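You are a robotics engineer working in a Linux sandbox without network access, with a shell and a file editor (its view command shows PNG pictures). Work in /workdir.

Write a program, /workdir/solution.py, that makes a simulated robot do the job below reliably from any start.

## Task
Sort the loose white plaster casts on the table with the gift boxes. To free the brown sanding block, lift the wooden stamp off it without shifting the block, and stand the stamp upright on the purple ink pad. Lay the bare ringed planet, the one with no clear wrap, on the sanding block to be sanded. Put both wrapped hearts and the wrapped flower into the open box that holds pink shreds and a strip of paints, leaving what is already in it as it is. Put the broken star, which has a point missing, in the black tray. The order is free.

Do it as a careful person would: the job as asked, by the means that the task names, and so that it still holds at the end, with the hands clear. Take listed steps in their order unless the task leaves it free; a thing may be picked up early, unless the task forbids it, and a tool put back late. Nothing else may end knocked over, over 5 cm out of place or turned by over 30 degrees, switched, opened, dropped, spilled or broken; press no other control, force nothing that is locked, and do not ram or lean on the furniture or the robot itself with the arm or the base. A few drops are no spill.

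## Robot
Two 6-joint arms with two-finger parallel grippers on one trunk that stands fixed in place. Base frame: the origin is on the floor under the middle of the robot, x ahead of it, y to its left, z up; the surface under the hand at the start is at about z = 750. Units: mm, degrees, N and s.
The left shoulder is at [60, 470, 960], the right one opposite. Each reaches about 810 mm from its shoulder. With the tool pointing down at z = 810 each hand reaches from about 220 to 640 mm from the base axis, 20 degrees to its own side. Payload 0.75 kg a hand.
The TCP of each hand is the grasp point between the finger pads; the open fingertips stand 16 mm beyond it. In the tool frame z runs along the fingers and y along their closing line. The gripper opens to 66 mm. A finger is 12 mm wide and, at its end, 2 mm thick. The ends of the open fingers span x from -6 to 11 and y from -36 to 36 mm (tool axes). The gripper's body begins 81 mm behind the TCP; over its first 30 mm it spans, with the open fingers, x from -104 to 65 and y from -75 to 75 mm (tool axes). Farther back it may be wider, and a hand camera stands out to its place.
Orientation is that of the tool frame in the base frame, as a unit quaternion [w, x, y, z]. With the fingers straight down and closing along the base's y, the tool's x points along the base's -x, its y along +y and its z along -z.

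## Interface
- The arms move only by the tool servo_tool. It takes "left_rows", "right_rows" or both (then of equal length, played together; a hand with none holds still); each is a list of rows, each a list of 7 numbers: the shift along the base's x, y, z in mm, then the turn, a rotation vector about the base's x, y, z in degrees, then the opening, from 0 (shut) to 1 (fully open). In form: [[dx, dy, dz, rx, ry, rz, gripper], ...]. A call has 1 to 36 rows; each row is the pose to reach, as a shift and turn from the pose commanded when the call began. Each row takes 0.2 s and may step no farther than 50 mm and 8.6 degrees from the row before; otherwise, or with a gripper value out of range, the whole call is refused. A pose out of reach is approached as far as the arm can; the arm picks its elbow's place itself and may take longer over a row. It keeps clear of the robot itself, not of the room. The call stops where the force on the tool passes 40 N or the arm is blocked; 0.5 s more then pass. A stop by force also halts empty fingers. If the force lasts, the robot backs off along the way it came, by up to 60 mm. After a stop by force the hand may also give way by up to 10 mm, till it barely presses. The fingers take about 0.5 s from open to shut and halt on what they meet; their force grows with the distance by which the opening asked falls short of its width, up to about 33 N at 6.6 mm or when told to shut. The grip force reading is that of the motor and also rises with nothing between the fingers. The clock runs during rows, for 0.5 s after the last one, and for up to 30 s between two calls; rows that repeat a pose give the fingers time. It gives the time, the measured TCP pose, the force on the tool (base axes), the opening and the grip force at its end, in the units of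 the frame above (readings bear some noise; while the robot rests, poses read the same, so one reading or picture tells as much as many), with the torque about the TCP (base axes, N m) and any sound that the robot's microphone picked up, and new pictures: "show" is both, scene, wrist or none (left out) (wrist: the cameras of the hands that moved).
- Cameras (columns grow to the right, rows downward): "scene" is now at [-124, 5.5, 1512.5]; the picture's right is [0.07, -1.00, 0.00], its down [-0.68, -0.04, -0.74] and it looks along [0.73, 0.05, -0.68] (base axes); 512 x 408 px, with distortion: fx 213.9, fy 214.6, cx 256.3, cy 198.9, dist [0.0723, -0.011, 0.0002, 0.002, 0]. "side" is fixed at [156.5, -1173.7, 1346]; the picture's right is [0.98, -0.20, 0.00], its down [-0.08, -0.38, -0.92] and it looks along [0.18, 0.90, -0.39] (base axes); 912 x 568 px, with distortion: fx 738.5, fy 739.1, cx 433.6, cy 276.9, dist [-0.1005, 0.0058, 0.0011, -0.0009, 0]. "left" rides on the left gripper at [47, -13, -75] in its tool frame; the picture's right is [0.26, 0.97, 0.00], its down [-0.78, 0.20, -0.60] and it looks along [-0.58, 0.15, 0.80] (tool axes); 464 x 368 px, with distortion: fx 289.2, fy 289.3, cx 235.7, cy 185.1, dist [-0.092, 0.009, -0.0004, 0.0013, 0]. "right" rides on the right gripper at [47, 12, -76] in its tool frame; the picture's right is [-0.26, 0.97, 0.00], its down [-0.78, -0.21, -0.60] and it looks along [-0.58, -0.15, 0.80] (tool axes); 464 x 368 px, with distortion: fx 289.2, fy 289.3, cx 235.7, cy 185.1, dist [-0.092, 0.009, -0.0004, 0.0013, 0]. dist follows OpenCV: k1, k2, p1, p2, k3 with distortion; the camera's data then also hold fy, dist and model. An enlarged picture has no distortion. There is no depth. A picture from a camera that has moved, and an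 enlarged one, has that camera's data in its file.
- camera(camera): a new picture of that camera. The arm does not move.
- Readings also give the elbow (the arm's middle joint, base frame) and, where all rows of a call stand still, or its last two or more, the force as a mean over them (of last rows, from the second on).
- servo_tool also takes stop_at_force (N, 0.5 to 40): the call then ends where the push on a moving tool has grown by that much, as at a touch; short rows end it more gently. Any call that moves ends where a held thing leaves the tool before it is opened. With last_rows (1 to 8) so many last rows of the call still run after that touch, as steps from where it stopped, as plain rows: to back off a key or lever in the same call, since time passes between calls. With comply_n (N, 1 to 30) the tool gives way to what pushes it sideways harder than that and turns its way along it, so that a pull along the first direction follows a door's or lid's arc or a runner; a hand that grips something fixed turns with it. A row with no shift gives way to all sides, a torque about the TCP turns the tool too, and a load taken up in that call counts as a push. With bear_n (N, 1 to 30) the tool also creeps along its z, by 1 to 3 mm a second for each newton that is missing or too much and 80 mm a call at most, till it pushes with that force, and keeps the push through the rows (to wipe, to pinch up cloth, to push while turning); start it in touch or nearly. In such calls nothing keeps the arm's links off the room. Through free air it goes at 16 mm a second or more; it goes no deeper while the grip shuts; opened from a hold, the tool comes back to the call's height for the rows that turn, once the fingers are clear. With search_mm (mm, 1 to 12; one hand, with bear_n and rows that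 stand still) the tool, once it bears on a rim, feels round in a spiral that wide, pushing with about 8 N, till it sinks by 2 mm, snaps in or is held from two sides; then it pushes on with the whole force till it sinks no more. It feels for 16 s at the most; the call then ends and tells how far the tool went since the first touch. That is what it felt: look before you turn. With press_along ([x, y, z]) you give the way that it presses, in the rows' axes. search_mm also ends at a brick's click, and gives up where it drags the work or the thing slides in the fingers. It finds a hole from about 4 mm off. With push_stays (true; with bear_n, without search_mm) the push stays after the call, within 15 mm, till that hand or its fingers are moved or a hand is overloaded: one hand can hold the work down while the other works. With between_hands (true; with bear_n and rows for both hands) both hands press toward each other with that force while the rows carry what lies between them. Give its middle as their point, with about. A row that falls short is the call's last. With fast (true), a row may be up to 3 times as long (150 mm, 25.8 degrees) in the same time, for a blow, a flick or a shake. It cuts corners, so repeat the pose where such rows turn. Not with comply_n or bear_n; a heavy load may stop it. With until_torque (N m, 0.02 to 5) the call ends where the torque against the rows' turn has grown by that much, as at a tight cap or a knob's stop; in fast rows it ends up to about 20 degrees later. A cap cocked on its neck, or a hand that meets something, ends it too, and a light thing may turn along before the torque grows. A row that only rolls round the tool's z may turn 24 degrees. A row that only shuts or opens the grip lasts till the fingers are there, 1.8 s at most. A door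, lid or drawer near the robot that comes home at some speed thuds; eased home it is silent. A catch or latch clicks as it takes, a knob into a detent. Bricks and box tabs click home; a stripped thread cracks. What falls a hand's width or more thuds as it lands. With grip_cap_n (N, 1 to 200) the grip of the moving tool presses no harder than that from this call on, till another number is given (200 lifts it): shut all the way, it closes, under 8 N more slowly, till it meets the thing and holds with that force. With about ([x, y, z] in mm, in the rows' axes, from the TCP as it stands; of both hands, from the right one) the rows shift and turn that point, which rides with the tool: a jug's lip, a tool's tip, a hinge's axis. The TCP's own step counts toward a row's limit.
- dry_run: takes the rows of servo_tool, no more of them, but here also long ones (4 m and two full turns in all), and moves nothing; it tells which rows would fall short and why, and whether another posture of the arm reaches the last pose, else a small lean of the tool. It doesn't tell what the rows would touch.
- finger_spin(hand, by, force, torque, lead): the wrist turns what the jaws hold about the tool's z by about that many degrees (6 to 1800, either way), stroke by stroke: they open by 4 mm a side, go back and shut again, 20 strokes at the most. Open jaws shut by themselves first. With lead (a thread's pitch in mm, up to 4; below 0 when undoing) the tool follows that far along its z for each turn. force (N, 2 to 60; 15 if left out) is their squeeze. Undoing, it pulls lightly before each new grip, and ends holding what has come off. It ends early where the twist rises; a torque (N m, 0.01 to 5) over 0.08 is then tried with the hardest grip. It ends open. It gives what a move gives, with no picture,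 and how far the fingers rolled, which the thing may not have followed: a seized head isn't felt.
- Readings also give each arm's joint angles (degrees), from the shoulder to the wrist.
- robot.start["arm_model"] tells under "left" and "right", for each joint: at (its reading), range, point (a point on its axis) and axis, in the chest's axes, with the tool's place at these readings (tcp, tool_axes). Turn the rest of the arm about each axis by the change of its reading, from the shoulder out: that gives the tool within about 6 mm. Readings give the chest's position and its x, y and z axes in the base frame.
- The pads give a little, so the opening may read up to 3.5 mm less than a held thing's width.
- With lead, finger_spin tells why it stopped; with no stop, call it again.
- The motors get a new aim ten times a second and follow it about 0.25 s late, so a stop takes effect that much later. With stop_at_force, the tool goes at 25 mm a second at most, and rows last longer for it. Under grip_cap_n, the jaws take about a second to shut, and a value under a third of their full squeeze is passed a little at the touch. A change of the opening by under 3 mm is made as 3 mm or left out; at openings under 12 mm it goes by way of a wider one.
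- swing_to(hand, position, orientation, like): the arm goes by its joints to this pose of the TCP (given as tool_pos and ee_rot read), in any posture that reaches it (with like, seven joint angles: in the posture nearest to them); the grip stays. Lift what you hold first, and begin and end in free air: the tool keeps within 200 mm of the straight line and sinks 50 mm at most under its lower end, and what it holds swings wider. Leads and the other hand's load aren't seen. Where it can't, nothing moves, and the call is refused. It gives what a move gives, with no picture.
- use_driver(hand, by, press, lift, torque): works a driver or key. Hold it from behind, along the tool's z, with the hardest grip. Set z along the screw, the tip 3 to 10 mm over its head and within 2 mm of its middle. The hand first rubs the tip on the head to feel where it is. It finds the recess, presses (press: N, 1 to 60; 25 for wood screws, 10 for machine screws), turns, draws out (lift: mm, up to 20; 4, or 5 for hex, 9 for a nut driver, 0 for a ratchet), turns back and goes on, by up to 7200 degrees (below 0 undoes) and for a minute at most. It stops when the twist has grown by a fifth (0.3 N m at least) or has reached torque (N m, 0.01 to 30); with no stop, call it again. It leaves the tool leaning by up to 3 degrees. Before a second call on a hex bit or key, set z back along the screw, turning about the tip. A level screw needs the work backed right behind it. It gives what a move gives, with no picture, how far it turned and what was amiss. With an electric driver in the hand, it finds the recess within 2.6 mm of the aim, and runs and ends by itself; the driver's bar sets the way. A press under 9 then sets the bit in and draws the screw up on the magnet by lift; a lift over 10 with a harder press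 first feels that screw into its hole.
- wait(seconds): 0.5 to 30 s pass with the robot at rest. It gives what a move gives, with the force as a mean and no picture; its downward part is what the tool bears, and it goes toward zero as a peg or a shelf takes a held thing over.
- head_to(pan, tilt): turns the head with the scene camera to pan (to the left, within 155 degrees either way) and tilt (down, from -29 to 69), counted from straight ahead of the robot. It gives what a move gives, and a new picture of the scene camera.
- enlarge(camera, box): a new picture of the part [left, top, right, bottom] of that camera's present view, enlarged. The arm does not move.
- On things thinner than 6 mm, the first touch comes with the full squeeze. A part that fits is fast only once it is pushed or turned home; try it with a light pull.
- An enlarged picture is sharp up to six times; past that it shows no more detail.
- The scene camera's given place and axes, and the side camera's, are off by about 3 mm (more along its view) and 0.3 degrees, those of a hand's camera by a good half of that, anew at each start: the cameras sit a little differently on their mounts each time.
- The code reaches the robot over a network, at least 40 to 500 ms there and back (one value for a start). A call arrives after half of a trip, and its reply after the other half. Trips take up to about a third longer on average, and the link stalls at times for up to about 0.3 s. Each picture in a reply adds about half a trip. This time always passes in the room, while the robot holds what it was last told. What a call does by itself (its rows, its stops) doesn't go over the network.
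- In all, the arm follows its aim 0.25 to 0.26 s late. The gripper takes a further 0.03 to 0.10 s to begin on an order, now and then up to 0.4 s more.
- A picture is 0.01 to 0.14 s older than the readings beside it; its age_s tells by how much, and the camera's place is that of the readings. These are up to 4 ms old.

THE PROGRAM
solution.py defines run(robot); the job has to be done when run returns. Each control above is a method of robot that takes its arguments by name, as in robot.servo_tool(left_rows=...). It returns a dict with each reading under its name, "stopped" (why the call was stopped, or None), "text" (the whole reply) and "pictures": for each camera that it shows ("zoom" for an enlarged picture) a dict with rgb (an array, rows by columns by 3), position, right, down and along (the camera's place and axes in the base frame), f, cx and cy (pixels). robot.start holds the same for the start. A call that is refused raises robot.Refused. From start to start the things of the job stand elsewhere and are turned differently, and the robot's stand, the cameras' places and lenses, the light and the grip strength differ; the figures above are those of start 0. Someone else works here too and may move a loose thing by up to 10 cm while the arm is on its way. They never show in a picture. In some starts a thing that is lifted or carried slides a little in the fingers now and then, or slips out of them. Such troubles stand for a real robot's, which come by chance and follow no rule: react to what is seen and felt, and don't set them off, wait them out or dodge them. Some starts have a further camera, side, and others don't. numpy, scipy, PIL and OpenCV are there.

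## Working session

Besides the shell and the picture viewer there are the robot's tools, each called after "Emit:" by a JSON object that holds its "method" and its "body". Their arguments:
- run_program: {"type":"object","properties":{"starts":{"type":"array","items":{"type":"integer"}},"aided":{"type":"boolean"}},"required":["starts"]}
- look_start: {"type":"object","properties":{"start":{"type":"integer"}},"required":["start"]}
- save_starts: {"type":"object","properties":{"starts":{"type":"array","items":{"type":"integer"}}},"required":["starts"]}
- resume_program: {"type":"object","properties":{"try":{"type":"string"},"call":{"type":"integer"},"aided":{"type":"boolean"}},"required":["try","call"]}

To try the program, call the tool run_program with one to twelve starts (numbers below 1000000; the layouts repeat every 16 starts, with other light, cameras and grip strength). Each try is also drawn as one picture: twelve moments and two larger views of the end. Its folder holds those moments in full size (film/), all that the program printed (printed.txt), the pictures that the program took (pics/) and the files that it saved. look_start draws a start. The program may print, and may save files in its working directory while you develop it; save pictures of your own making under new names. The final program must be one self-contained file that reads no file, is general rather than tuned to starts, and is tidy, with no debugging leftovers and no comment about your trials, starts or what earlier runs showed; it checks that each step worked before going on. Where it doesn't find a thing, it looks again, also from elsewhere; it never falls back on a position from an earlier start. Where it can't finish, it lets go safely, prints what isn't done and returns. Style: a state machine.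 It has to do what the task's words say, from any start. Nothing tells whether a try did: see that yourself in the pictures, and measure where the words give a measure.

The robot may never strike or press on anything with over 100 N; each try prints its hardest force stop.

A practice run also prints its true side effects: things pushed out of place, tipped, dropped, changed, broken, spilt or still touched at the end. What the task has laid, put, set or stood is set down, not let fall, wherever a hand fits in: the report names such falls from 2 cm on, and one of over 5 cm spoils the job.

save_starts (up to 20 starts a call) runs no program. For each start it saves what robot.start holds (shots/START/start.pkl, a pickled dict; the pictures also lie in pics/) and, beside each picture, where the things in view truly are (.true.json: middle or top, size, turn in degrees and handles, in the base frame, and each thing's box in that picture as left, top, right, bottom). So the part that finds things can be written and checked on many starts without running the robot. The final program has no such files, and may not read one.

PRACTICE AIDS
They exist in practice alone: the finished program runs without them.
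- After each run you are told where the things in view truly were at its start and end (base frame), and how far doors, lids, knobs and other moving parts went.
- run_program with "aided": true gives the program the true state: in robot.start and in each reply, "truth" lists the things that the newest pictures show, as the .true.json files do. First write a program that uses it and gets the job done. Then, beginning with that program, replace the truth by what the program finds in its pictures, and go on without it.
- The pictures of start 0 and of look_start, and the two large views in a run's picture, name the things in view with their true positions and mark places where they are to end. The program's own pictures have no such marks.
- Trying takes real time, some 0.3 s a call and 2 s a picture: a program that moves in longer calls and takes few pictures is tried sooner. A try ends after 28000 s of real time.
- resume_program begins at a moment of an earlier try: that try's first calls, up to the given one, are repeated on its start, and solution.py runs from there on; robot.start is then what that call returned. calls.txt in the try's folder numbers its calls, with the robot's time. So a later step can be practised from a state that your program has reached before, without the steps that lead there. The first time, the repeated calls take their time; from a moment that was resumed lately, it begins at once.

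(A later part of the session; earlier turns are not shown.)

```bash
cd /workdir; cat src/f_arm.py
```

```text
# --------------------------------------------------------------------------
# Learning where a hand truly is, from the table's pattern in its pictures
# --------------------------------------------------------------------------

PATCH = 11


def texture(chart):
    """The chart's fine pattern, freed of brightness and contrast."""
    seen = chart.seen.astype(np.float32)
    grey = np.log(chart.rgb.mean(axis=-1).clip(0) + 12)

    def mean(image, sigma):
        return blur(image * seen, sigma) / (blur(seen, sigma) + 1e-6)

    fine = mean(grey, 0.9) - mean(grey, 5)
    return np.float32(fine / np.sqrt(mean(fine * fine, 6) + 0.015 ** 2) * seen)


def sharp_peak(scores):
    """Where the scores peak, to a fraction of a step; None if the peak is low, at the border or a ridge."""
    a, b = np.unravel_index(scores.argmax(), scores.shape)
    if scores[a, b] < 0.6 or min(a, b) == 0 or max(a, b) == len(scores) - 1:
        return None
    near = scores[a - 1:a + 2, b - 1:b + 2]
    twist = (near[0, 0] + near[2, 2] - near[0, 2] - near[2, 0]) / 4
    bend = np.array([[np.diff(near[:, 1], 2)[0], twist], [twist, np.diff(near[1], 2)[0]]])
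    if np.linalg.eigvalsh(bend).max() > -0.015 / scores[a, b] ** 2:
        return None
    return [a, b] - np.linalg.solve(bend, [near[2, 1] - near[0, 1], near[1, 2] - near[1, 0]]) / 2


class Surface:
    """A level surface as the head camera saw it: the table, or the top of a thing with the given outline."""

    def __init__(self, view, solids, outline=None):
        if outline is None:
            self.chart = Chart.of(view, *WORK_AREA, TABLE_Z + 0.5)
        else:
            self.chart = Chart.of(view, outline.min(axis=0)[:2] - 60, outline.max(axis=0)[:2] + 60, outline[0, 2])
        z, shape = self.chart.corner[2], self.chart.seen.shape
        higher = [points for solid in solids for points in solid.outlines() if points[0, 2] > z + (outline is not None)]
        self.bare = cv2.erode(np.uint8(self.chart.seen & (silhouette(self.chart, higher, shape) == 0)), disc(6))
        if outline is not None:
            self.bare &= silhouette(self.chart, [outline], shape)
        self.texture = texture(self.chart)

    def matches(self, view, reach):
        """Points of the surface, each with the point that seems to lie there in the view, sought within a reach."""
        corner, size = self.chart.corner, np.array(self.bare.shape)
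        first = np.clip(view.pose.at[:2] - 260 - corner[:2], 0, size - 100).astype(int)
        last = np.minimum(first + 520, size)
        chart = Chart.of(view, corner[:2] + first, corner[:2] + last, corner[2])
        window = np.s_[first[0]:last[0], first[1]:last[1]]
        mine, known, wide = texture(chart), self.texture[window], PATCH + reach
        usable = cv2.erode(np.uint8(chart.seen), disc(PATCH + 3)) & self.bare[window]
        for i, j in np.argwhere(usable[wide:-wide:7, wide:-wide:7]) * 7 + wide:
            scores = cv2.matchTemplate(known[i - wide:i + wide + 1, j - wide:j + wide + 1],
                                       mine[i - PATCH:i + PATCH + 1, j - PATCH:j + PATCH + 1], cv2.TM_CCOEFF_NORMED)
            peak = sharp_peak(scores)
            if peak is not None:
                yield chart.corner + [*(peak - reach + [i, j]), 0], chart.corner + [i, j, 0]


class TableMap:
    """The surfaces by which a hand's camera tells where it is."""

    def __init__(self, view, scene):
        self.view = replace(view, rgb=blur(view.rgb, 3))
        solids = scene.solids() + [before_table(scene.one(BOX).pose, 26)]
        tops = [thing.outlines()[-1] for thing in scene.things if thing.kind in (BLOCK, PAD, SPONGE)]
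        self.surfaces = [Surface(view, solids, outline) for outline in [None] + tops]

    def matches(self, view, reach):
        """Points on the surfaces and the pixels at which the view shows them."""
        pairs = np.reshape([pair for surface in self.surfaces for pair in surface.matches(view, reach)], (-1, 2, 3))
        return pairs[:, 0], view.project(pairs[:, 1])

    def colours(self, points):
        return sample(self.view.rgb, self.view.project(points))


class Calibration:
    """A Kalman filter over an arm's joint offsets, the shift of its base and the seat of its camera."""
    START = np.array([2, 1.5, 2, 4, 3, 3, 6, 6, 3, 1.5, 1.5, 1.5, 0.2, 0.2, 0.2])
    DRIFT = np.array([0.1, 0.1, 0.1, 0.3, 0.3, 0.3, 0.4, 0.4, 0.4, 0, 0, 0, 0, 0, 0])

    def __init__(self, side):
        self.side = side
        self.state = np.zeros(15)
        self.spread = np.diag(self.START ** 2)
        self.gains = []     # for each picture learnt from, what scales its colours to those of the survey
        self.low = 0.0      # how much lower than the pictures say the fingertips were felt to be
        self.random = np.random.default_rng(0)

    def hand(self, joints):
        return forward(self.side, joints + self.state[:6]).shifted(self.state[6:9] - self.low * UP)

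    def joints(self, poses):
        """The joint readings at which the hand truly has these poses."""
        at, axes = np.array([pose.at for pose in poses]), np.array([pose.axes for pose in poses])
        return inverse(self.side, at - self.state[6:9] + self.low * UP, axes) - self.state[:6]

    def corrected(self, view, joints, state=None):
        state = self.state if state is None else state
        seat = forward(self.side, joints).inverse() @ view.pose
        return replace(view, pose=forward(self.side, joints + state[:6]).shifted(state[6:9]) @ seat.nudged(state[9:]))

    def learn(self, view, joints, table):
        """Updates the filter from a picture; nothing changes unless enough of the table agrees."""
        spread, state = self.spread + np.diag(self.DRIFT ** 2), self.state

        def change(slopes, misses, noise):
            slopes = slopes.reshape(-1, 15)
            posterior = np.linalg.inv(np.linalg.inv(spread) + slopes.T @ slopes / noise ** 2)
            return posterior @ slopes.T @ misses.ravel() / noise ** 2, posterior

        for reach in (18, 3) if self.gains else (42, 10, 3):
            guess = self.corrected(view, joints, state)
            points, pixels = table.matches(guess, reach)
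            if len(points) < 15:
                return False
            expected = guess.project(points)
            slopes = np.stack([(self.corrected(view, joints, state + step).project(points) - expected) / 0.01
                               for step in np.eye(15) * 0.01], axis=-1)
            misses = pixels - expected + slopes @ (state - self.state)
            agree, tolerance = np.zeros(len(points), bool), 1.6 + reach / 14
            for _ in range(400 if reach > 8 else 60):
                few = self.random.choice(len(points), 3, replace=False)
                step, _ = change(slopes[few], misses[few], 0.7)
                if step @ np.linalg.solve(spread, step) < 30:
                    agree = max(agree, np.linalg.norm(misses - slopes @ step, axis=1) < tolerance, key=np.sum)
            if agree.sum() < 15:
                return False
            step, posterior = change(slopes[agree], misses[agree], np.sqrt(agree.sum() / 15))
            state = self.state + step
        if agree.sum() < 20 or agree.mean() < 0.5:
            return False
        self.state, self.spread = state, posterior
        mine = sample(blur(np.nan_to_num(view.rgb), 4), pixels[agree])
        self.gains.append(np.median(np.nan_to_num(table.colours(points[agree])) / (mine + 0.5), axis=0))
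        self.last = len(points), agree.sum()  # DEBUG
        return True


# --------------------------------------------------------------------------
# Driving an arm
# --------------------------------------------------------------------------

FULL_OPENING = 66.0
GRIP_FORCE = 30.0
LEAST_WRIST_BEND = 9.0
STRETCHED_ELBOW = 55.0
JOINT_STEP = 7.0
MOST_ROWS = 36
FEEL_STEP = 2.0


def finger_points(gap):
    """Points on the edges of each finger, in the tool frame."""
    points = []
    for z in (17, 11, 4, -4, -13, -24, -37, -50, -62):
        back, front = (np.interp(z, [-55, -50, 17], ends) for ends in ([-19, -25, -3.5], [19, 29, 8.5]))
        thickness = min(2 + 0.42 * (17 - z), 28)
        points += itertools.product((back, (back + front) / 2, front), (gap / 2, gap / 2 + thickness), [z])
    return np.array([points, np.multiply(points, [1, -1, 1])])


def sag_and_play(side, joints):
    """How far gravity turns each joint from its command, and how far friction lets it trail."""
    elbow, wrist, tcp, _ = chain(side, np.asarray(joints)[..., None, :] + np.r_[np.eye(6), np.zeros((1, 6))])
    heights = (0.92 * elbow + 0.84 * wrist + tcp)[..., 2] / 1000
    sag = np.degrees(heights[..., :6] - heights[..., 6:]) * [0, 1.32, 0.86, 2.58, 0.36, 0]
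    return sag, [0.15, 0.4, 0.25, 0.19, 0.26, 0.21] + np.abs(sag) * [0, 0.51, 0.3, 0, 0, 0]


class Arm:
    """Moves one arm along joint paths, leading each joint by what friction and gravity hold it back."""

    def __init__(self, robot, side):
        self.robot, self.side = robot, side
        self.calibration = Calibration(side)
        self.opening = FULL_OPENING
        self.failures = []      # the grasps of moves that went wrong
        self.read(robot.start)
        self.guess_command(1.0)

    def read(self, reply):
        w, x, y, z = reply[self.side + "_ee_rot"]
        at = np.array(reply[self.side + "_tool_pos"], float)
        self.joints = inverse(self.side, at, Rotation.from_quat([x, y, z, w]).as_matrix())
        self.gap, self.force = reply[self.side + "_finger_gap"], np.array(reply[self.side + "_force"])

    def guess_command(self, share):
        """Takes the commanded pose, which no reading gives, to lie that share of the sag above the measured one."""
        self.command = forward(self.side, self.joints + share * sag_and_play(self.side, self.joints)[0])
        self.free_moves = 0

    @property
    def pose(self):
        return self.calibration.hand(self.joints)

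    def joints_for(self, poses):
        """Joint readings for the poses; NaN where one is beyond reach or the wrist is too straight."""
        joints = self.calibration.joints(poses)
        good = ((joints > JOINT_LOW + 3) & (joints < JOINT_HIGH - 3)).all(axis=1)
        good &= (joints[:, 4] > LEAST_WRIST_BEND) & (joints[:, 2] > 12)
        return np.where(good[:, None], joints, np.nan)

    def servo(self, commands, **options):
        """Commands the poses in turn, in steps that the robot takes, and rests at the last.

        With the elbow stretched, friction alone can read as a blow, so the arm goes on after such a stop.
        """
        poses, pardons = commands + commands[-1:], 2
        while poses:
            poses = [pose for a, b in zip([self.command] + poses, poses) for pose in a.line_to(b, 48, 8.2)]
            rows = [[*self.command.step_to(pose).tolist(), self.opening / FULL_OPENING] for pose in poses[:MOST_ROWS]]
            reply = self.robot.servo_tool(**{self.side + "_rows": rows}, **options)
            self.read(reply)
            stopped = reply["stopped"] or ("it fell short" if "short" in reply["text"] else None)
            if not stopped:
                self.command, poses = poses[len(rows) - 1], poses[len(rows):]
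                continue
            self.guess_command(0.7)
            by_force = re.search(r"row (\d+).*the force", stopped)
            if not (by_force and pardons and self.joints[2] < STRETCHED_ELBOW and abs(self.force[2]) < 15):
                raise Trouble(f"the {self.side} arm was stopped: {stopped}")
            poses, pardons = poses[int(by_force.group(1)) - 1:], pardons - 1

    def run(self, path, free=True):
        """Goes through the joint readings. A miss in free air corrects the idea of the commanded pose."""
        sags, plays = sag_and_play(self.side, [self.joints, *path])
        lead = np.nan_to_num(inverse(self.side, self.command.at, self.command.axes) - self.joints - sags[0])
        trail, before, aims = np.clip(lead / plays[0], -1, 1), self.joints, []
        for joints, sag, play in zip(path, sags[1:], plays[1:]):
            moves = np.abs(joints - before) > 0.04
            trail, before = np.where(moves, np.sign(joints - before), trail), np.where(moves, joints, before)
            aims.append(joints + sag + trail * play)
        self.servo([forward(self.side, aim) for aim in aims])
        if free:
            self.free_moves += 1
            gain = max(1 / self.free_moves, 0.3)
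            self.command = forward(self.side, aims[-1] + gain * np.clip(self.joints - path[-1], -1.5, 1.5))

    def feel_down(self, lowest):
        """Sinks in small steps till the hand bears on something; tells whether it did above that height."""
        idle = 15.0
        for _ in range(18):
            if self.force[2] > max(idle + 5, 11):
                debug_feel(self, lowest, "touch")  # DEBUG
                return True
            if self.pose.at[2] < lowest + FEEL_STEP / 2:
                break
            idle = min(idle, self.force[2])
            debug_feel(self, lowest)  # DEBUG
            self.servo([self.command.shifted(-FEEL_STEP * UP)])
        debug_feel(self, lowest, "none")  # DEBUG
        return False

    def ease_up(self, mm):
        """Takes the load off what the hand bears on, and rises by about so much."""
        goal = self.pose.shifted(mm * UP)
        self.run(self.line(goal), free=False)
        for _ in range(4):
            if self.pose.at[2] > goal.at[2] - 0.7:
                break
            self.servo([self.command.shifted(1.5 * UP)])

    def line(self, *poses, mm=8.0):
        """The joint path along straight lines through the poses, with a pause at each corner."""
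        corners = [self.pose, *poses]
        stops = [pose for a, b in zip(corners, corners[1:]) for pose in [a, *a.line_to(b, mm)]]
        path = [self.joints]
        for joints in self.calibration.joints(stops[1:]):
            step = np.abs(joints - path[-1]).max()
            if not step < 60:
                raise Trouble(f"the {self.side} arm can't follow a straight line there")
            path += list(np.linspace(path[-1], joints, int(step / JOINT_STEP) + 2)[1:])
        return np.array(path[1:])

    def set_fingers(self, opening):
        self.opening = float(np.clip(opening, 0, FULL_OPENING))
        try:
            self.servo([self.command], grip_cap_n=GRIP_FORCE)
        except Trouble:     # a stop halts the fingers, too
            self.servo([self.command], grip_cap_n=GRIP_FORCE)

    def look(self, table):
        """The hand camera's view without the fingers, after learning from it where the hand is."""
        view = View.of(self.robot.camera(camera=self.side)["pictures"][self.side])
        rgb = np.float32(view.rgb)
        for finger in finger_points(self.gap):
            pixels = view.project(forward(self.side, self.joints).to_base(finger))
            cv2.fillConvexPoly(rgb, cv2.convexHull(np.int32(pixels[pixels[:, 0] > -9999])), (np.nan,) * 3)
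        self.calibration.learn(replace(view, rgb=rgb), self.joints, table)
        gain = np.median(self.calibration.gains or [1.0], axis=0)
        return self.calibration.corrected(replace(view, rgb=rgb * gain), self.joints)
```

```bash
cd /workdir; cat src/g_plan.py
```

```text
# --------------------------------------------------------------------------
# Planning grasps and ways that keep the hand clear
# --------------------------------------------------------------------------

BASE = Pose.level(0, 0, 0, 0)
TABLE = Solid.upright(BASE, 700, 0, 520, 900, 0, 0, TABLE_Z)
ROBOT = [Solid.upright(BASE, 0, 0, 180, 700, 0, 0, 835)] + [
    Solid.upright(BASE, *shoulder[:2], 105, 105, 105, 0, 1020) for shoulder in SHOULDERS.values()]
HAND_BLOCKS = [((-17, -77, -98), (32, 77, -70)), ((45, -25, -88), (68, 25, -62)), ((-105, -23, -143), (-60, 23, -103)),
               ((-60, -25, -140), (25, 25, -120)), ((-30, -25, -215), (30, 25, -140))]
LIFTS = np.array([(0, 0, 0), (0, 0, 50), (-40, 0, 50), (0, 0, 110), (-45, 0, 110), (-20, 0, 180), (-70, 0, 180)])
LEANS = range(-40, 41, 4)
# Heights of a carry above its higher end, and limits to its x beyond its nearer end, each with its cost.
RISES = {16: 2, 24: 3, 32: 4, 42: 7, 70: 20, 100: 32}
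LANES = {np.inf: 0, 24: 1, 10: 2.5, 0: 4, -12: 9, -26: 16}
SPONGE_DENT = 4.0   # how much lower the fingertips go on the sponge
RELEASE = 6.0       # the least by which the fingers open to let go
PUSH = 32.0         # the length of a push
ROOMY = 9.0         # the clearance from which on a pose costs nothing
LOAD_ROOM = 5.5     # the least by which the fingertips and what they carry pass over anything
AWKWARD = 45.0      # the cost from which on it may pay to make room first


def hover(share=1.0):
    """The hand's pose, relative to a grasp, at this share of the way from which its camera sees the thing."""
    return Pose(np.array([8.0, 0.0, -70.0]) * share, np.eye(3))


def hand_points(gap):
    """Points on the fingers and the edges of the hand's parts, in the tool frame, each with a slack."""
    points = list(finger_points(gap).reshape(-1, 3))
    for low, high in HAND_BLOCKS:
        grid = np.array(list(itertools.product(*(np.linspace(a, b, (b - a) // 14 + 2) for a, b in zip(low, high)))))
        points += list(grid[((grid == low) | (grid == high)).sum(axis=1) >= 2])
    return np.c_[points, np.clip(0.04 * (17 - np.array(points)[:, 2]), 0, 4)]


def body_points(kind):
    """Points round a thing, in its own frame."""
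    rims = [solid.outlines() for solid in Thing(kind, BASE).solids()]
    return np.concatenate([outline for rim in rims for outline in (rim[0], rim[len(rim) // 2])])


def clearances(poses, points, solids):
    """For each hand pose, how far the points stay from the solids, less their slack."""
    at, axes = np.array([pose.at for pose in poses]), np.array([pose.axes for pose in poses])
    placed = points[:, :3] @ np.swapaxes(axes, 1, 2) + at[:, None]
    slack, least = points[:, 3], np.full(len(poses), 60.0)
    for solid in solids:
        near = solid.distance(at - 100 * axes[..., 2]) < 190
        if near.any():
            least[near] = np.minimum(least[near], (solid.distance(placed[near]) - slack).min(axis=1))
    return least


def sunk(solids, z):
    """The solids, with those that reach no higher than a floor at z moved out of the fingertips' way."""
    return [replace(solid, pose=solid.pose.shifted(-14 * UP)) if solid.pose.at[2] + solid.half[2] < z + 2 else solid
            for solid in solids]


def joint_path(side, corners, mm):
    """Joint readings along straight lines in joint space, in steps that move the hand little."""
    path = []
    for start, end in zip(corners, corners[1:]):
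        _, _, at, axes = chain(side, np.linspace(start, end, 21))
        length = np.linalg.norm(np.diff(at, axis=0), axis=1).max() * 20
        turn = np.linalg.norm(to_vector(axes[1:] @ np.swapaxes(axes[:-1], 1, 2)), axis=1).max() * 20
        steps = max(length / mm, turn / 5.5, np.abs(end - start).max() / JOINT_STEP)
        path += list(np.linspace(start, end, int(steps) + 2)[1:])


def route_or_none(arm, goal, scene, margin=18.0):
    """A joint path through free air to a pose: straight, or by ways that rise and draw back at the ends."""
    solids, points = scene.solids() + ROBOT + [TABLE], hand_points(arm.opening)
    end, best = arm.joints_for([goal])[0], (-np.inf, None)
    needed = min(margin, clearances([arm.pose, goal], points, solids).min() - 1.5)
    for first, last in sorted(itertools.product(LIFTS, LIFTS), key=lambda pair: np.abs(pair).sum()):
        between = arm.joints_for([arm.pose.shifted(first), goal.shifted(last)])
        corners = [arm.joints, *between[[first.any(), last.any()]], end]
        if np.isfinite(corners).all():
            hands = [arm.calibration.hand(joints) for joints in joint_path(arm.side, corners, 15)]
            room = clearances(hands, points, solids).min()
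            best = max(best, (room, corners), key=lambda option: option[0])
            if room >= needed:
                break
    return joint_path(arm.side, best[1], 34) if best[0] >= min(needed, 4) else None


def route(arm, goal, scene):
    path = route_or_none(arm, goal, scene)
    if path is None:
        raise Trouble(f"no free way for the {arm.side} arm")
    return path


@dataclass(frozen=True)
class Goal:
    """A pose in which a thing may be set down, and how much it is disliked."""
    pose: Pose
    cost: float = 0.0
    slot: float = None


@dataclass(frozen=True)
class Move:
    """One arm takes one thing and sets it down elsewhere."""
    arm: Arm
    thing: Thing
    grip: Grip
    hold: Pose          # of the hand, in the thing's frame
    cost: float
    room: float
    goal: Goal = None
    target: Thing = None
    way: list = None    # poses of the thing between lifting and lowering; None for a push

    @property
    def grasp(self):
        return self.thing.pose @ self.hold


def discomfort(joints):
    """A cost for postures near a straight wrist or a stretched elbow; infinite beyond reach."""
    cost = 0.012 * np.maximum(35 - joints[:, 4], 0) ** 2 + 0.15 * np.maximum(40 - joints[:, 2], 0)
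    return np.nan_to_num(cost, nan=np.inf)


def tightness(room):
    return np.maximum(ROOMY - room, 0) + np.maximum(4 - room, 0) * 2


def mistrust(arm, poses):
    """For each hand pose, a cost that grows with every move that went wrong from one like it."""
    return [5.0 * sum(np.linalg.norm(pose.step_to(failed) / [60, 60, 60, 25, 25, 25]) < 1 for failed in arm.failures)
            for pose in poses]


def best_apart(costs, gap):
    """The indices of a row of costs, best first, without those within the gap of a better one."""
    kept = []
    for index in np.argsort(costs):
        if all(abs(index - other) > gap for other in kept):
            kept.append(index)
    return kept


def grasps(arms, thing, grips, scene):
    """The ways to take the thing, best first."""
    solids, moves = sunk(scene.solids(without=thing) + ROBOT, thing.pose.at[2]), []
    options = list(itertools.product((0, 180), LEANS))
    for grip in grips:
        holds = [grip.hand(*option).shifted(-SPONGE_DENT * scene.is_soft(thing.pose.at) * UP) for option in options]
        stages = [[thing.pose @ hold @ hover(share) for hold in holds] for share in (0, 0.3, 0.6, 1)]
        rooms = np.min([clearances(poses, hand_points(grip.opening), solids) for poses in stages], axis=0)
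        for arm in arms:
            start, above = arm.joints_for(stages[0]), arm.joints_for(stages[-1])
            distance = abs(thing.pose.at[1] - SHOULDERS[arm.side][1])
            costs = (np.maximum(discomfort(start), discomfort(above)) + tightness(rooms) + grip.cost
                     + [0.004 * lean ** 2 for _, lean in options] + 0.004 * distance + mistrust(arm, stages[0]))
            smooth = np.abs(start - above).max(axis=1) < 70
            costs = np.where(smooth & (rooms > -1), costs, np.inf)
            moves += [Move(arm, thing, grip, holds[index], costs[index], rooms[index])
                      for index in best_apart(costs, 2) if np.isfinite(costs[index])]
    return sorted(moves, key=lambda move: move.cost)


def loaded_points(move, opening, slack=0.0):
    body = move.hold.to_local(body_points(move.thing.kind))
    return np.r_[hand_points(opening), np.c_[body, np.full(len(body), slack)]]


def carry_ways(start, goal):
    """Level ways for a thing, the safest first: (cost, its poses from lifted to above the goal).

    To pass the box's lid, the hand can tip toward the robot or keep to a lane nearer the table's edge.
    """
    options = [(RISES[rise] + LANES[lane] + 0.1 * tip + 0.3 * turns_first, rise, lane, tip, turns_first)
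               for rise, lane, tip, turns_first in itertools.product(RISES, LANES, (0, 9, 18), (False, True))]
    near, level = min(start.at[0], goal.at[0]), max(start.at[2], goal.at[2])
    slant = 0.6 * unit(goal.at - start.at)[1]
    for cost, rise, lane, tip, turns_first in sorted(options):
        first, last = (pose.shifted(UP * (level + rise - pose.at[2])) for pose in (start, goal))
        entry, leave = (max(pose.at[0] - near - lane, 0) for pose in (start, goal))
        turned = Pose(first.at, last.axes) if turns_first else first
        yield cost, [first, turned.nudged([-entry, slant * entry, 0, 0, -tip, 0]),
                     last.nudged([-leave, -slant * leave, 0, 0, -tip, 0]), last]


def carry_way(move, start, goal, scene):
    """The best way on which the hand and the held thing stay clear: (cost, poses of the thing)."""
    solids, points = scene.solids(without=move.thing) + ROBOT + [TABLE], loaded_points(move, move.grip.width)
    floor, lowest = max(start.at[2], goal.at[2]), points[points[:, 2] > -25]
    at_ends = clearances([start @ move.hold, goal @ move.hold], hand_points(move.grip.width), sunk(solids, floor)).min()
    best = (np.inf, None)
    for cost, way in carry_ways(start, goal):
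        if cost > best[0]:
            break
        hands = [pose @ move.hold for a, b in zip(way, way[1:]) for pose in [a, *a.line_to(b, 12, 6)]]
        joints = move.arm.joints_for([pose @ move.hold for pose in start.line_to(way[0])] + hands
                                     + [pose @ move.hold for pose in way[-1].line_to(goal)])
        if np.abs(np.diff(joints, axis=0)).max() < 35 and clearances(hands, lowest, solids).min() > LOAD_ROOM:
            room = clearances(hands, points, solids).min()
            if room > min(at_ends - 2, 1):
                best = min(best, (cost + tightness(room) + discomfort(joints).max(), way), key=lambda option: option[0])
    return best


def with_goal(move, goals, scene):
    """The move with the best of the goals that it can reach, or None."""
    start = move.thing.pose
    solids = sunk(scene.solids(without=move.thing) + ROBOT, min(goal.pose.at[2] for goal in goals))
    joints = move.arm.joints_for([goal.pose @ move.hold for goal in goals])
    swings = np.abs(joints - move.arm.joints_for([move.grasp])).max(axis=1)
    turns = np.abs([wrap(goal.pose.yaw - start.yaw) for goal in goals])
    costs = discomfort(joints) + 0.01 * swings + 0.015 * turns + [goal.cost for goal in goals]
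    goals, costs = [goal for goal, swing in zip(goals, swings) if swing < 170], costs[swings < 170]
    if not goals:
        return None
    points = loaded_points(move, move.grip.width + RELEASE, slack=-6.0)
    rooms = np.min([clearances([goal.pose.shifted(UP * rise) @ move.hold for goal in goals], points, solids)
                    for rise in (0, 12)], axis=0)
    costs += tightness(rooms)
    for index in [index for index in np.argsort(costs) if rooms[index] > -2][:3]:
        cost, way = carry_way(move, start, goals[index].pose, scene)
        if way:
            return replace(move, cost=move.cost + costs[index] + cost, goal=goals[index], way=way)
    return None


def goals_at(target, thing, free_slots):
    """Where the thing may be set down on or in its target."""
    yaws = thing.pose.yaw + np.arange(-150, 151, 10)
    if target.kind is BOX:
        slots = [slot for slot in free_slots if slot] or free_slots
        side = target.pose.to_local(thing.pose.at)[1]
        return [Goal(Pose.level(*target.pose.to_base([x, slot + y, BOX_FILL]), yaw),
                     0.1 * abs(x + 15) + 0.3 * abs(y) + 0.02 * abs(slot - side), slot)
                for slot in slots for x in (-15, -10) for y in (-3, 0, 3) for yaw in yaws]
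    z = TABLE_Z + (TRAY_FLOOR if target.kind is TRAY else target.kind.height)
    half, goals = np.abs(target.kind.slices[0][:, :2]).max(axis=0), []
    for yaw in yaws:
        pose = Pose.level(*target.pose.at[:2], z, yaw)
        reach = np.abs(target.pose.to_local(pose.to_base(body_points(thing.kind)))[:, :2]).max(axis=0)
        goals.append(Goal(pose, (0.2 if thing.kind is PLANET else 0.7) * np.maximum(reach + 8 - half, 0).max()))
    return goals


def can_approach(move, scene):
    return route_or_none(move.arm, move.grasp @ hover(), scene) is not None


def plan_move(arms, thing, goals, scene):
    """The best way to bring the thing to one of the goals, or None."""
    moves, best = grasps(arms, thing, thing.kind.grips, scene), None
    for count, move in enumerate(moves[:40]):
        if best and (move.cost > min(moves[0].cost + 10, best.cost) or count > 14):
            break
        whole = with_goal(move, goals, scene)
        if whole and (best is None or whole.cost < best.cost) and can_approach(whole, scene):
            best = whole
    return best


def ease_at(arms, thing, pose, scene):
    """The cost of the best grasp if the thing lay in that pose."""
    moved = replace(thing, pose=pose)
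    moves = grasps(arms, moved, thing.kind.grips, scene.replaced(thing, moved))
    return moves[0].cost if moves else np.inf


def straddles(kind):
    """Forks that take a thing between the fingers just behind its middle, in each direction in which it fits."""
    outline, forks = np.concatenate(kind.slices), []
    for across in range(0, 360, 15):
        axes = turn_about(2, across)
        low, high = np.percentile(outline @ axes[:, 0], (0, 100))
        if high - low < FULL_OPENING - 3:
            forks.append(Grip(tuple(axes @ [(low + high) / 2, 10, 5]), across, high - low - 8, FULL_OPENING,
                              cost=AWKWARD + max(high - low - 56, 0)))
    return forks


def plan_push(arms, thing, scene):
    """A short push with the parted fingers that draws a thing out of a tight place, or None."""
    solids, pushes = sunk(scene.solids(without=thing) + ROBOT, thing.pose.at[2]), {}
    support = scene.support(thing.pose.at)
    for move in grasps(arms, thing, thing.kind.forks + straddles(thing.kind), scene):
        end = thing.pose.shifted(-PUSH * unit(thing.pose.axes @ [*move.grip.at[:2], 0]))
        key = tuple(end.at.round())
        stays_on = support.covers(end.at, 8) if support else is_on_table(end.at, scene.one(BOX).pose, 27)
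        if key in pushes or not stays_on:
            continue
        hands = [pose @ move.hold for pose in thing.pose.line_to(end, 6)]
        rooms = clearances(hands, loaded_points(move, move.grip.width), solids)
        is_free = rooms.min() > -1 and rooms[-1] > 4
        if is_free and np.isfinite(move.arm.joints_for(hands)).all() and can_approach(move, scene):
            pushes[key] = replace(move, goal=Goal(end, min(ease_at(arms, thing, end, scene), 2 * AWKWARD)))
    return min(pushes.values(), key=lambda move: move.cost + 2 * move.goal.cost, default=None)


def plan_shift(arms, thing, scene):
    """A short carry to a spot on the table from which the thing is easier to take, or None."""
    x, y, _ = scene.one(BOX).pose.at
    solids, goals = scene.solids(without=thing), []
    for by, turn in itertools.product((-90, -45, 0, 45, 90), (-60, -30, 0, 30, 60)):
        pose = Pose.level(x + 15, np.clip(thing.pose.at[1] + by, y - 680, y + 300), TABLE_Z, thing.pose.yaw + turn)
        if min(solid.distance(pose.at + 10 * UP) for solid in solids) > 55:
            goals.append(Goal(pose, 2 * ease_at(arms, thing, pose, scene) + 0.02 * abs(by)))
    goals = [goal for goal in goals if goal.cost < 30]
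    return plan_move(arms, thing, goals, scene) if goals else None


def plan_errand(arms, thing, target, scene, free_slots, may_prepare):
    """The next move toward the target, or None: the whole way if that is easy, else perhaps one that makes room."""
    direct = plan_move(arms, thing, goals_at(target, thing, free_slots), scene)
    moves = [replace(direct, target=target)] if direct else []
    if may_prepare and not (direct and direct.room >= 3 and direct.cost < AWKWARD):
        prepared = filter(None, (plan_push(arms, thing, scene), plan_shift(arms, thing, scene)))
        moves += [replace(move, cost=move.cost + 12) for move in prepared]
    return min(moves, key=lambda move: move.cost, default=None)


def release_opening(move, scene):
    """The widest opening for which there is room at the goal."""
    solids = sunk(scene.solids(without=move.thing), move.goal.pose.at[2])
    return max(np.linspace(move.grip.width + RELEASE, move.grip.opening, 4),
               key=lambda gap: (min(clearances([move.goal.pose @ move.hold], hand_points(gap), solids)[0], 5), gap))
```

```bash
cd /workdir; cat src/h_job.py; cat src/z_debug.py
```

```text
# --------------------------------------------------------------------------
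# The job
# --------------------------------------------------------------------------

ERRANDS = ((STAMP, PAD), (STAR, TRAY), (PLANET, BLOCK), (FLOWER, BOX), (HEART, BOX))
WANTED = {HEART: 2, FLOWER: 1, STAR: 1, PLANET: 1, STAMP: 1, BLOCK: 1, PAD: 1, TRAY: 1}
PARKED = {side: Pose(np.array([290.0, y, 1080.0]), hand_axes(0)) for side, y in (("left", 520.0), ("right", -520.0))}
# Where each hand looks to learn its errors: x and y from the box, z, yaw and lean.
LOOKOUTS = {"left": ((4, 240, 940, 0, -5), (-21, 240, 900, -50, 10), (-12, 240, 890, 70, 5),
                     (-20, 90, 950, 100, 0), (-20, 50, 960, -90, 10)),
            "right": ((4, -520, 940, 0, -5), (-21, -520, 900, 50, 10), (-12, -520, 890, -70, 5),
                      (-15, -220, 950, -80, 0), (-15, -160, 930, -90, -15))}
SEARCH_STOPS = {"left": (330, 190), "right": (-660, -520, -380, -240)}      # y from the box
MOST_TROUBLES = 14
MOST_SEARCHES = 6
MOST_PREPARATIONS = 5
HEAD_PANS = (0, 12, -12, 0)


def is_placed(thing, target):
    return target.kind is not BOX and thing.pose.at[2] > TABLE_Z and target.covers(thing.pose.at, 16)


def is_near(thing, other, mm, degrees):
    return (thing.kind is other.kind and np.linalg.norm(thing.pose.at - other.pose.at) < mm
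            and abs(wrap(thing.pose.yaw - other.pose.yaw, thing.kind.period)) < degrees)


class Job:
    """A state machine: each state is a method that returns the next one."""

    def __init__(self, robot):
        self.robot = robot
        self.arms = [Arm(robot, side) for side in SHOULDERS]
        self.scene = self.table = self.move = None
        self.held_gap = None    # the fingers' gap round the thing in the hand
        self.sighted = []       # things that only a hand's camera has shown
        self.doubted = []       # things that a hand's camera failed to confirm
        self.phantoms = []      # doubted things in whose place the fingers found nothing
        self.delivered = None   # the kind that last left the hand for the box, and its slot unless it slipped out
        self.boxed = {}         # what has been put into each slot of the box
        self.prepared = []      # the kinds that were moved only to make room
        self.troubles = self.searches = 0

    def run(self):
        state = self.begin
        while state:
            debug_state(state)  # DEBUG
            try:
                state = state()
            except (Trouble, self.robot.Refused, ValueError, LookupError, cv2.error) as trouble:
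                debug_trouble(trouble)  # DEBUG
                print(f"Trouble in '{state.__name__}': {trouble}")
                self.troubles += 1
                state = self.recover if self.troubles < MOST_TROUBLES + 4 else self.finish

    # ---- What is known ----

    def wanted(self):
        """How many things of each kind there should be outside the box."""
        return {kind: count - list(self.boxed.values()).count(kind) for kind, count in WANTED.items()}

    def missing(self):
        return [kind for kind, count in self.wanted().items() if len(self.scene.all(kind)) < count]

    def read(self, view):
        return read_scene(Chart.of(view, *WORK_AREA, TABLE_Z + 10), self.scene, self.wanted(), self.phantoms)

    def adopt(self, things):
        """Adds those things to the scene that are missing from it; returns them."""
        adopted = []
        for thing in things:
            if thing.kind in self.missing() and not self.scene.has_one_like(thing):
                self.scene.add(thing)
                adopted.append(thing)
        return adopted

    def errands(self):
        """The things that aren't where they belong, each with its target; the highest first."""
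        targets = ((kind, self.scene.one(target)) for kind, target in ERRANDS)
        return sorted(((thing, target) for kind, target in targets if target for thing in self.scene.all(kind)
                       if not is_placed(thing, target)), key=lambda errand: -errand[0].pose.at[2])

    def free_slots(self):
        return [slot for slot in BOX_SLOTS if slot not in self.boxed]

    def count_delivery(self, before):
        """Counts the delivered cast as boxed if it no longer shows outside and a slot has become whiter."""
        (kind, aimed_at), self.delivered = self.delivered, None
        gains = {slot: self.scene.whiteness[slot] - before.whiteness[slot] + 0.12 * (slot == aimed_at)
                 for slot in self.free_slots()}
        note("  gains", {k: round(float(v), 2) for k, v in gains.items()})  # DEBUG
        if kind in self.missing() and max(gains.values()) > 0.15:
            self.boxed[max(gains, key=gains.get)] = kind

    def is_doubted(self, thing):
        return any(is_near(thing, other, 4, 10) for other in self.doubted)

    def holds(self):
        return self.held_gap is not None and self.move.arm.gap > 0.6 * self.held_gap

    def confirm(self, thing, hidden_by):
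        """The thing as the moving hand's camera finds it. If it seems moved, the head must look again first."""
        view, z = self.move.arm.look(self.table), thing.kind.slices[len(thing.kind.slices) // 2][0, 2]
        chart = Chart.of(view, thing.pose.at[:2] - 130, thing.pose.at[:2] + 130, thing.pose.at[2] + z)
        finder = Finder(chart, least_shown=0.7 if thing.kind.grips else 0.25)
        finder.hide(hidden_by)
        found = finder.refit_box(thing) if thing.kind is BOX else finder.fit(thing, 14, 16)
        debug_look(self, finder, thing, found)  # DEBUG
        if not (found.score >= STILL and is_near(found, thing, 13, 12) or self.is_doubted(thing)):
            self.doubted.append(thing)
            raise Trouble(f"the {thing.kind.name} isn't where it was")
        return found if found.score >= SEEN else thing

    def look_from(self, arm, ahead, across, z, yaw, lean):
        """The hand camera's view from a pose given by its x and y from the box; None if the way isn't free."""
        x, y, _ = self.scene.one(BOX).pose.at
        pose = Pose(np.array([max(x + ahead, 280), y + across, z]), hand_axes(yaw, lean))
        path = route_or_none(arm, pose, self.scene)
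        if path is None:
            return None
        arm.run(path)
        return arm.look(self.table)

    def park(self, arm):
        if np.linalg.norm(arm.pose.at - PARKED[arm.side].at) > 40:
            arm.run(route(arm, PARKED[arm.side], self.scene))

    # ---- States: getting to know the table ----

    def begin(self):
        for arm in self.arms:
            x, y, _ = 0.15 * SHOULDERS[arm.side] + 0.85 * arm.pose.at
            above = Pose(np.array([x, y, PARKED[arm.side].at[2]]), hand_axes(0))
            corners = arm.joints_for([above, PARKED[arm.side]])
            arm.run(joint_path(arm.side, [arm.joints, *corners[np.isfinite(corners[:, 0])]], 28))
        self.robot.head_to(pan=HEAD_PANS[self.troubles], tilt=HEAD_TILT)
        return self.survey

    def survey(self):
        areas, before = [WORK_AREA], self.scene
        if before:
            middle = before.one(BOX).pose.at[:2]
            areas.insert(0, (middle + [-70, -790], middle + [260, 440]))
        for area in areas:
            view = survey(self.robot, *area)
            scene = self.read(view)
            debug_blind(scene)  # DEBUG
            if scene is None:
                raise Trouble("the open box isn't in sight")
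            self.scene, self.table = scene, TableMap(view, scene)
            debug_scene(self, view)  # DEBUG
            if self.delivered:
                self.count_delivery(before)
            if not self.missing():
                break
        return self.search if any(arm.calibration.gains for arm in self.arms) else self.calibrate

    def calibrate(self):
        for arm in self.arms:
            for lookout in LOOKOUTS[arm.side]:
                self.look_from(arm, *lookout)
                debug_cal(arm, lookout[1])  # DEBUG
            self.park(arm)
        return self.search

    def search(self):
        """Looks along the table with the hands' cameras for anything that the head camera doesn't show."""
        self.sighted = self.adopt(self.sighted)
        if self.missing() and self.searches < MOST_SEARCHES:
            self.searches += 1
            for arm in self.arms:
                for across in SEARCH_STOPS[arm.side]:
                    view = self.missing() and self.look_from(arm, -20, across, 990, 0, -10)
                    if view:
                        self.sighted += self.adopt(self.read(view).things)
                        debug_search(self, view)  # DEBUG
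                self.park(arm)
        return self.choose

    def choose(self):
        if self.troubles >= MOST_TROUBLES:
            return self.finish
        stamp = self.scene.one(STAMP)
        for thing, target in self.errands():
            if target.kind is BLOCK and (stamp is None or target.covers(stamp.pose.at)):
                continue
            may_prepare = thing.kind in CASTS and self.prepared.count(thing.kind) < MOST_PREPARATIONS
            self.move = plan_errand(self.arms, thing, target, self.scene, self.free_slots(), may_prepare)
            if self.move:
                self.prepared += [] if self.move.target else [thing.kind]
                debug_move(self)  # DEBUG
                return self.approach
        return self.finish

    # ---- States: moving one thing ----

    def approach(self):
        arm = self.move.arm
        self.sighted = [thing for thing in self.sighted if thing is not self.move.thing]
        arm.set_fingers(self.move.grip.opening)
        arm.run(route(arm, self.move.grasp @ hover(), self.scene))
        return self.aim

    def aim(self):
        thing = self.move.thing
        found = self.confirm(thing, self.scene.screens(thing.pose.at[2]))
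        if not self.move.way:   # a fork stays square to the neighbour
            found = replace(found, pose=Pose(found.pose.at, thing.pose.axes))
        self.scene, self.move = self.scene.replaced(thing, found), replace(self.move, thing=found)
        return self.descend if self.move.way else self.push

    def descend(self):
        """A cast is held only near its foot, so the fingertips go down to what it lies on."""
        move, arm = self.move, self.move.arm
        feels = move.thing.kind in CASTS and not self.scene.is_soft(move.thing.pose.at)
        arm.run(arm.line(move.grasp @ hover(0.4)))
        arm.run(arm.line(move.grasp.shifted(3.5 * feels * UP), mm=5), free=False)
        touched = feels and arm.feel_down(move.grasp.at[2] - 9)
        debug_at(arm, move.grasp, "down")  # DEBUG
        short = (arm.pose.at - move.grasp.at)[2]
        if short > 7:
            raise Trouble(f"the fingers didn't get down round the {move.thing.kind.name}")
        if touched:
            arm.calibration.low += short
            arm.ease_up(0.8)
        return self.grip

    def push(self):
        """Lowers the parted fingers straight down between the thing and its neighbour, and draws it away."""
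        move, arm = self.move, self.move.arm
        arm.run(arm.line(move.grasp.shifted(38 * UP)))
        arm.run(arm.line(move.grasp.shifted(3 * UP), mm=4), free=False)
        debug_at(arm, move.grasp, "fork")  # DEBUG
        if (arm.pose.at - move.grasp.at)[2] > 9:
            raise Trouble(f"the fingers didn't get down behind the {move.thing.kind.name}")
        end = move.goal.pose.shifted(3 * UP) @ move.hold
        arm.run(arm.line(arm.pose.shifted(7 * unit(end.at - arm.pose.at))), free=False)
        arm.set_fingers(move.grip.width)
        arm.run(arm.line(end, mm=4), free=False)
        debug_at(arm, move.goal.pose @ move.hold, "pushed")  # DEBUG
        return self.release

    def grip(self):
        move, arm = self.move, self.move.arm
        arm.set_fingers(0)
        debug_at(arm, move.grasp, "shut")  # DEBUG
        if arm.gap < 3 and self.is_doubted(move.thing):
            self.phantoms.append(move.thing)
        if not 0.75 * move.grip.width < arm.gap < move.grip.width + 6:
            raise Trouble(f"the fingers missed the {move.thing.kind.name}")
        self.held_gap = arm.gap
        return self.carry

    def carry(self):
        move, arm = self.move, self.move.arm
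        now = arm.pose @ move.hold.inverse()
        lifted = now.shifted(UP * (move.way[0].at[2] - now.at[2]))
        arm.run(arm.line(*[pose @ move.hold for pose in [lifted, *move.way[1:]]], mm=12), free=False)
        debug_at(arm, move.way[-1] @ move.hold, "carried")  # DEBUG
        if not self.holds():
            raise Trouble(f"the {move.thing.kind.name} has slipped")
        return self.check_target if move.target else self.set_down

    def check_target(self):
        move = self.move
        found = self.confirm(move.target, [replace(move.thing, pose=move.arm.pose @ move.hold.inverse())])
        shift = (found.pose.at - move.target.pose.at) * ramp(found.score, 0.5, 0.75)
        self.move = replace(move, goal=replace(move.goal, pose=move.goal.pose.shifted(shift)))
        return self.set_down

    def set_down(self):
        move, arm = self.move, self.move.arm
        end = move.goal.pose @ move.hold
        arm.run(arm.line(end.shifted(UP * (arm.pose.at - end.at)[2]), end.shifted(7 * UP), mm=4), free=False)
        arm.feel_down(end.at[2] - 10)
        debug_at(arm, end, "set", "wrist")  # DEBUG
        if move.target and (arm.pose.at - end.at)[2] > 14:
            raise Trouble(f"the {move.thing.kind.name} doesn't get down to its place")
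        if not self.holds():
            raise Trouble(f"the {move.thing.kind.name} has slipped")
        arm.ease_up(2.0 if move.thing.kind in CASTS else 0.0)   # or the parting fingertips would drag the support along
        debug_at(arm, end, "eased")  # DEBUG
        return self.release

    def release(self):
        move, arm = self.move, self.move.arm
        arm.set_fingers(release_opening(move, self.scene))
        self.held_gap = None
        if move.goal.slot is not None:
            self.delivered = move.thing.kind, move.goal.slot
        self.scene = self.scene.replaced(move.thing, replace(move.thing, pose=move.goal.pose))
        return self.withdraw

    def withdraw(self):
        arm, self.move = self.move.arm, None
        if arm.pose.at[2] < TABLE_Z + 150:
            raised = arm.pose.shifted(14 * UP)
            arm.run(arm.line(raised, raised @ Pose(np.array([0.0, 0.0, -36.0]), np.eye(3))))
        return self.clear

    def clear(self):
        for arm in self.arms:
            self.park(arm)
        return self.survey

    # ---- States: when something has gone wrong, and the end ----

    def recover(self):
        """Ends the move under way without letting anything fall."""
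        move = self.move
        if self.scene is None:
            return self.begin if self.troubles < len(HEAD_PANS) else self.finish
        if move is None:
            return self.clear
        move.arm.failures.append(move.grasp)
        now = move.arm.pose @ move.hold.inverse()
        if self.holds():
            if move.target is None:
                return self.let_go
            way = carry_way(move, now, move.thing.pose, self.scene)[1] or move.way[::-1]
            self.move = replace(move, target=None, goal=Goal(move.thing.pose), way=way)
            return self.carry
        if self.held_gap and move.goal.slot is not None and self.scene.one(BOX).covers(now.at, -40):
            self.delivered = move.thing.kind, None
        elif move.arm.opening < move.grip.opening:
            move.arm.set_fingers(move.grip.opening)
        self.held_gap = None
        return self.withdraw

    def let_go(self):
        """Lowers the held thing where it is, until it rests."""
        move, arm = self.move, self.move.arm
        now = arm.pose @ move.hold.inverse()
        self.move = replace(move, goal=Goal(now.shifted(UP * (self.scene.floor(now.at) - now.at[2]))))
        with contextlib.suppress(Trouble):
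            arm.run(arm.line(self.move.goal.pose.shifted(3 * UP) @ move.hold, mm=3), free=False)
        return self.release

    def finish(self):
        if self.scene is None:
            undone = ["the open box wasn't found, so nothing was moved"]
        else:
            undone = [f"a {kind.name} wasn't found" for kind in self.missing()]
            undone += [f"the {thing.kind.name} isn't at the {target.kind.name}" for thing, target in self.errands()]
        print(f"Not done: {'; '.join(undone)}." if undone else "Done.")


def run(robot):
    robot = Logged(robot)  # DEBUG
    Job(robot).run()
np.set_printoptions(precision=1, suppress=True, linewidth=200)
COUNT = itertools.count()
CALLS = [0, 0.0]


def note(*words):
    with open("debug.txt", "a") as file:
        print(*words, file=file)


def debug_state(state):
    if state.__name__ in ("choose", "recover", "finish"):
        note("[%s call %d t %.0f]" % (state.__name__, *CALLS))


def debug_trouble(trouble):
    import traceback
    note("TROUBLE", trouble, "call", CALLS[0], "" if isinstance(trouble, Trouble) else traceback.format_exc())


def debug_draw(chart, things, name, scale=1):
    image = np.ascontiguousarray(np.clip(chart.rgb, 0, 255).astype(np.uint8)[..., ::-1])
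    image = cv2.resize(image, None, fx=scale, fy=scale, interpolation=cv2.INTER_CUBIC)
    for thing in things:
        mask = silhouette(chart, thing.outlines(), image.shape[:2], -0.5 + 0.5 / scale, scale)
        cv2.drawContours(image, cv2.findContours(mask, cv2.RETR_EXTERNAL, cv2.CHAIN_APPROX_NONE)[0], -1, (0, 255, 0), 1)
    cv2.imwrite(f"d{next(COUNT):02d}_{name}.jpg", image[::-1, ::-1])


def debug_scene(job, view):
    import pickle
    note("scene:", "; ".join("%s %.0f %.0f %.0f y%.0f s%.2f" % (t.kind.name.split()[-1], *t.pose.at, t.pose.yaw, t.score) for t in job.scene.things))
    if view is not None:
        pickle.dump((view.rgb.astype(np.float16), view.pose.at, view.pose.axes, view.focal, view.centre), open(f"survey{next(COUNT):02d}.pkl", "wb"))
        debug_draw(Chart.of(view, *WORK_AREA, TABLE_Z + 10), job.scene.things, "scene")


TEST = ""


def debug_blind(scene):
    if scene and "blind" in TEST:
        scene.things = [t for t in scene.things if t.kind not in (STAR, FLOWER, STAMP)]


def debug_search(job, view):
    seen = job.read(view)
    note("  searched:", "; ".join("%s %.0f %.0f %.0f y%.0f s%.2f" % (t.kind.name.split()[-1], *t.pose.at, t.pose.yaw, t.score) for t in seen.things[1:]), "| missing", [k.name for k in job.missing()])
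    debug_draw(Chart.of(view, *WORK_AREA, TABLE_Z + 10), seen.things, "search")


def debug_cal(arm, across):
    note("  cal", arm.side, across, len(arm.calibration.gains), getattr(arm.calibration, "last", None), arm.calibration.state[:9])


FELT = []


def debug_feel(arm, lowest, end=None):
    FELT.append("%.1f/%.0f" % (arm.pose.at[2] - lowest, arm.force[2]))
    if end:
        note("  feel", *FELT, end)
        FELT.clear()


def debug_move(job):
    m = job.move
    g = m.grasp; z = g.axes[:, 2]; yaw = np.degrees(np.arctan2(-g.axes[0, 1], g.axes[1, 1])); q = m.arm.joints_for([g])[0]
    lean = np.degrees(np.arcsin(z @ [np.cos(np.radians(yaw)), np.sin(np.radians(yaw)), 0]))
    w = 'PUSH' if not m.way else 'up%d bk%d tip%d' % (m.way[0].at[2] - max(m.goal.pose.at[2], m.thing.pose.at[2]), m.way[0].at[0] - m.way[1].at[0], round(np.degrees(np.arccos(min(1, m.way[2].axes[2, 2])))))
    note('MOVE %s%s: %s y%d l%d q5=%d room%.0f turn%d %s slot %s cost%.0f to %s' % ("" if m.target else "PRE ", m.thing.kind.name, m.arm.side, round(yaw), round(lean), q[4], m.room, round(wrap(m.goal.pose.yaw - m.thing.pose.yaw)), w, m.goal.slot, m.cost, m.goal.pose.at))


def debug_look(job, finder, thing, found):
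    arm = job.move.arm
    note("  look", thing.kind.name, "shift", (found.pose.at - thing.pose.at)[:2], "turn %.0f score %.2f" % (wrap(found.pose.yaw - thing.pose.yaw), found.score), "pics", len(arm.calibration.gains), "call", CALLS[0])
    debug_draw(finder.chart, [found], "look", 2)


def debug_at(arm, pose, what, show=None):
    note("  %s miss" % what, pose.step_to(arm.pose), "gap %.1f f %.0f" % (arm.gap, arm.force[2]))
    if show:
        arm.robot.camera(camera=arm.side)


class Logged:
    def __init__(self, robot):
        self.robot, self.start, self.Refused = robot, robot.start, robot.Refused

    def __getattr__(self, name):
        def call(**options):
            import pickle
            reply = getattr(self.robot, name)(**options)
            CALLS[:] = CALLS[0] + 1, reply.get("time_s", CALLS[1])
            if reply.get("stopped") or "short" in reply["text"] or "sound" in reply["text"] or "heard" in reply["text"]:
                note("  !! call", CALLS[0], " | ".join(line for line in reply["text"].split("\n") if not line.startswith(("left_", "right_", "chest", "head")))[:300], reply.get("stopped"))
            with open("log.pkl", "ab") as file:
                pickle.dump((CALLS[0], name, options, {k: v for k, v in reply.items() if k != "pictures"}), file)
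            return reply
        return call


if "fork" in TEST:
    plain_errand, FORKED = plan_errand, set()

    def plan_errand(arms, thing, target, scene, free_slots, may_prepare):
        if thing.kind in (HEART, FLOWER, STAR) and thing.kind not in FORKED:
            move = plan_push(arms, thing, scene)
            if move:
                FORKED.add(thing.kind)
                return move
        return plain_errand(arms, thing, target, scene, free_slots, may_prepare)
```

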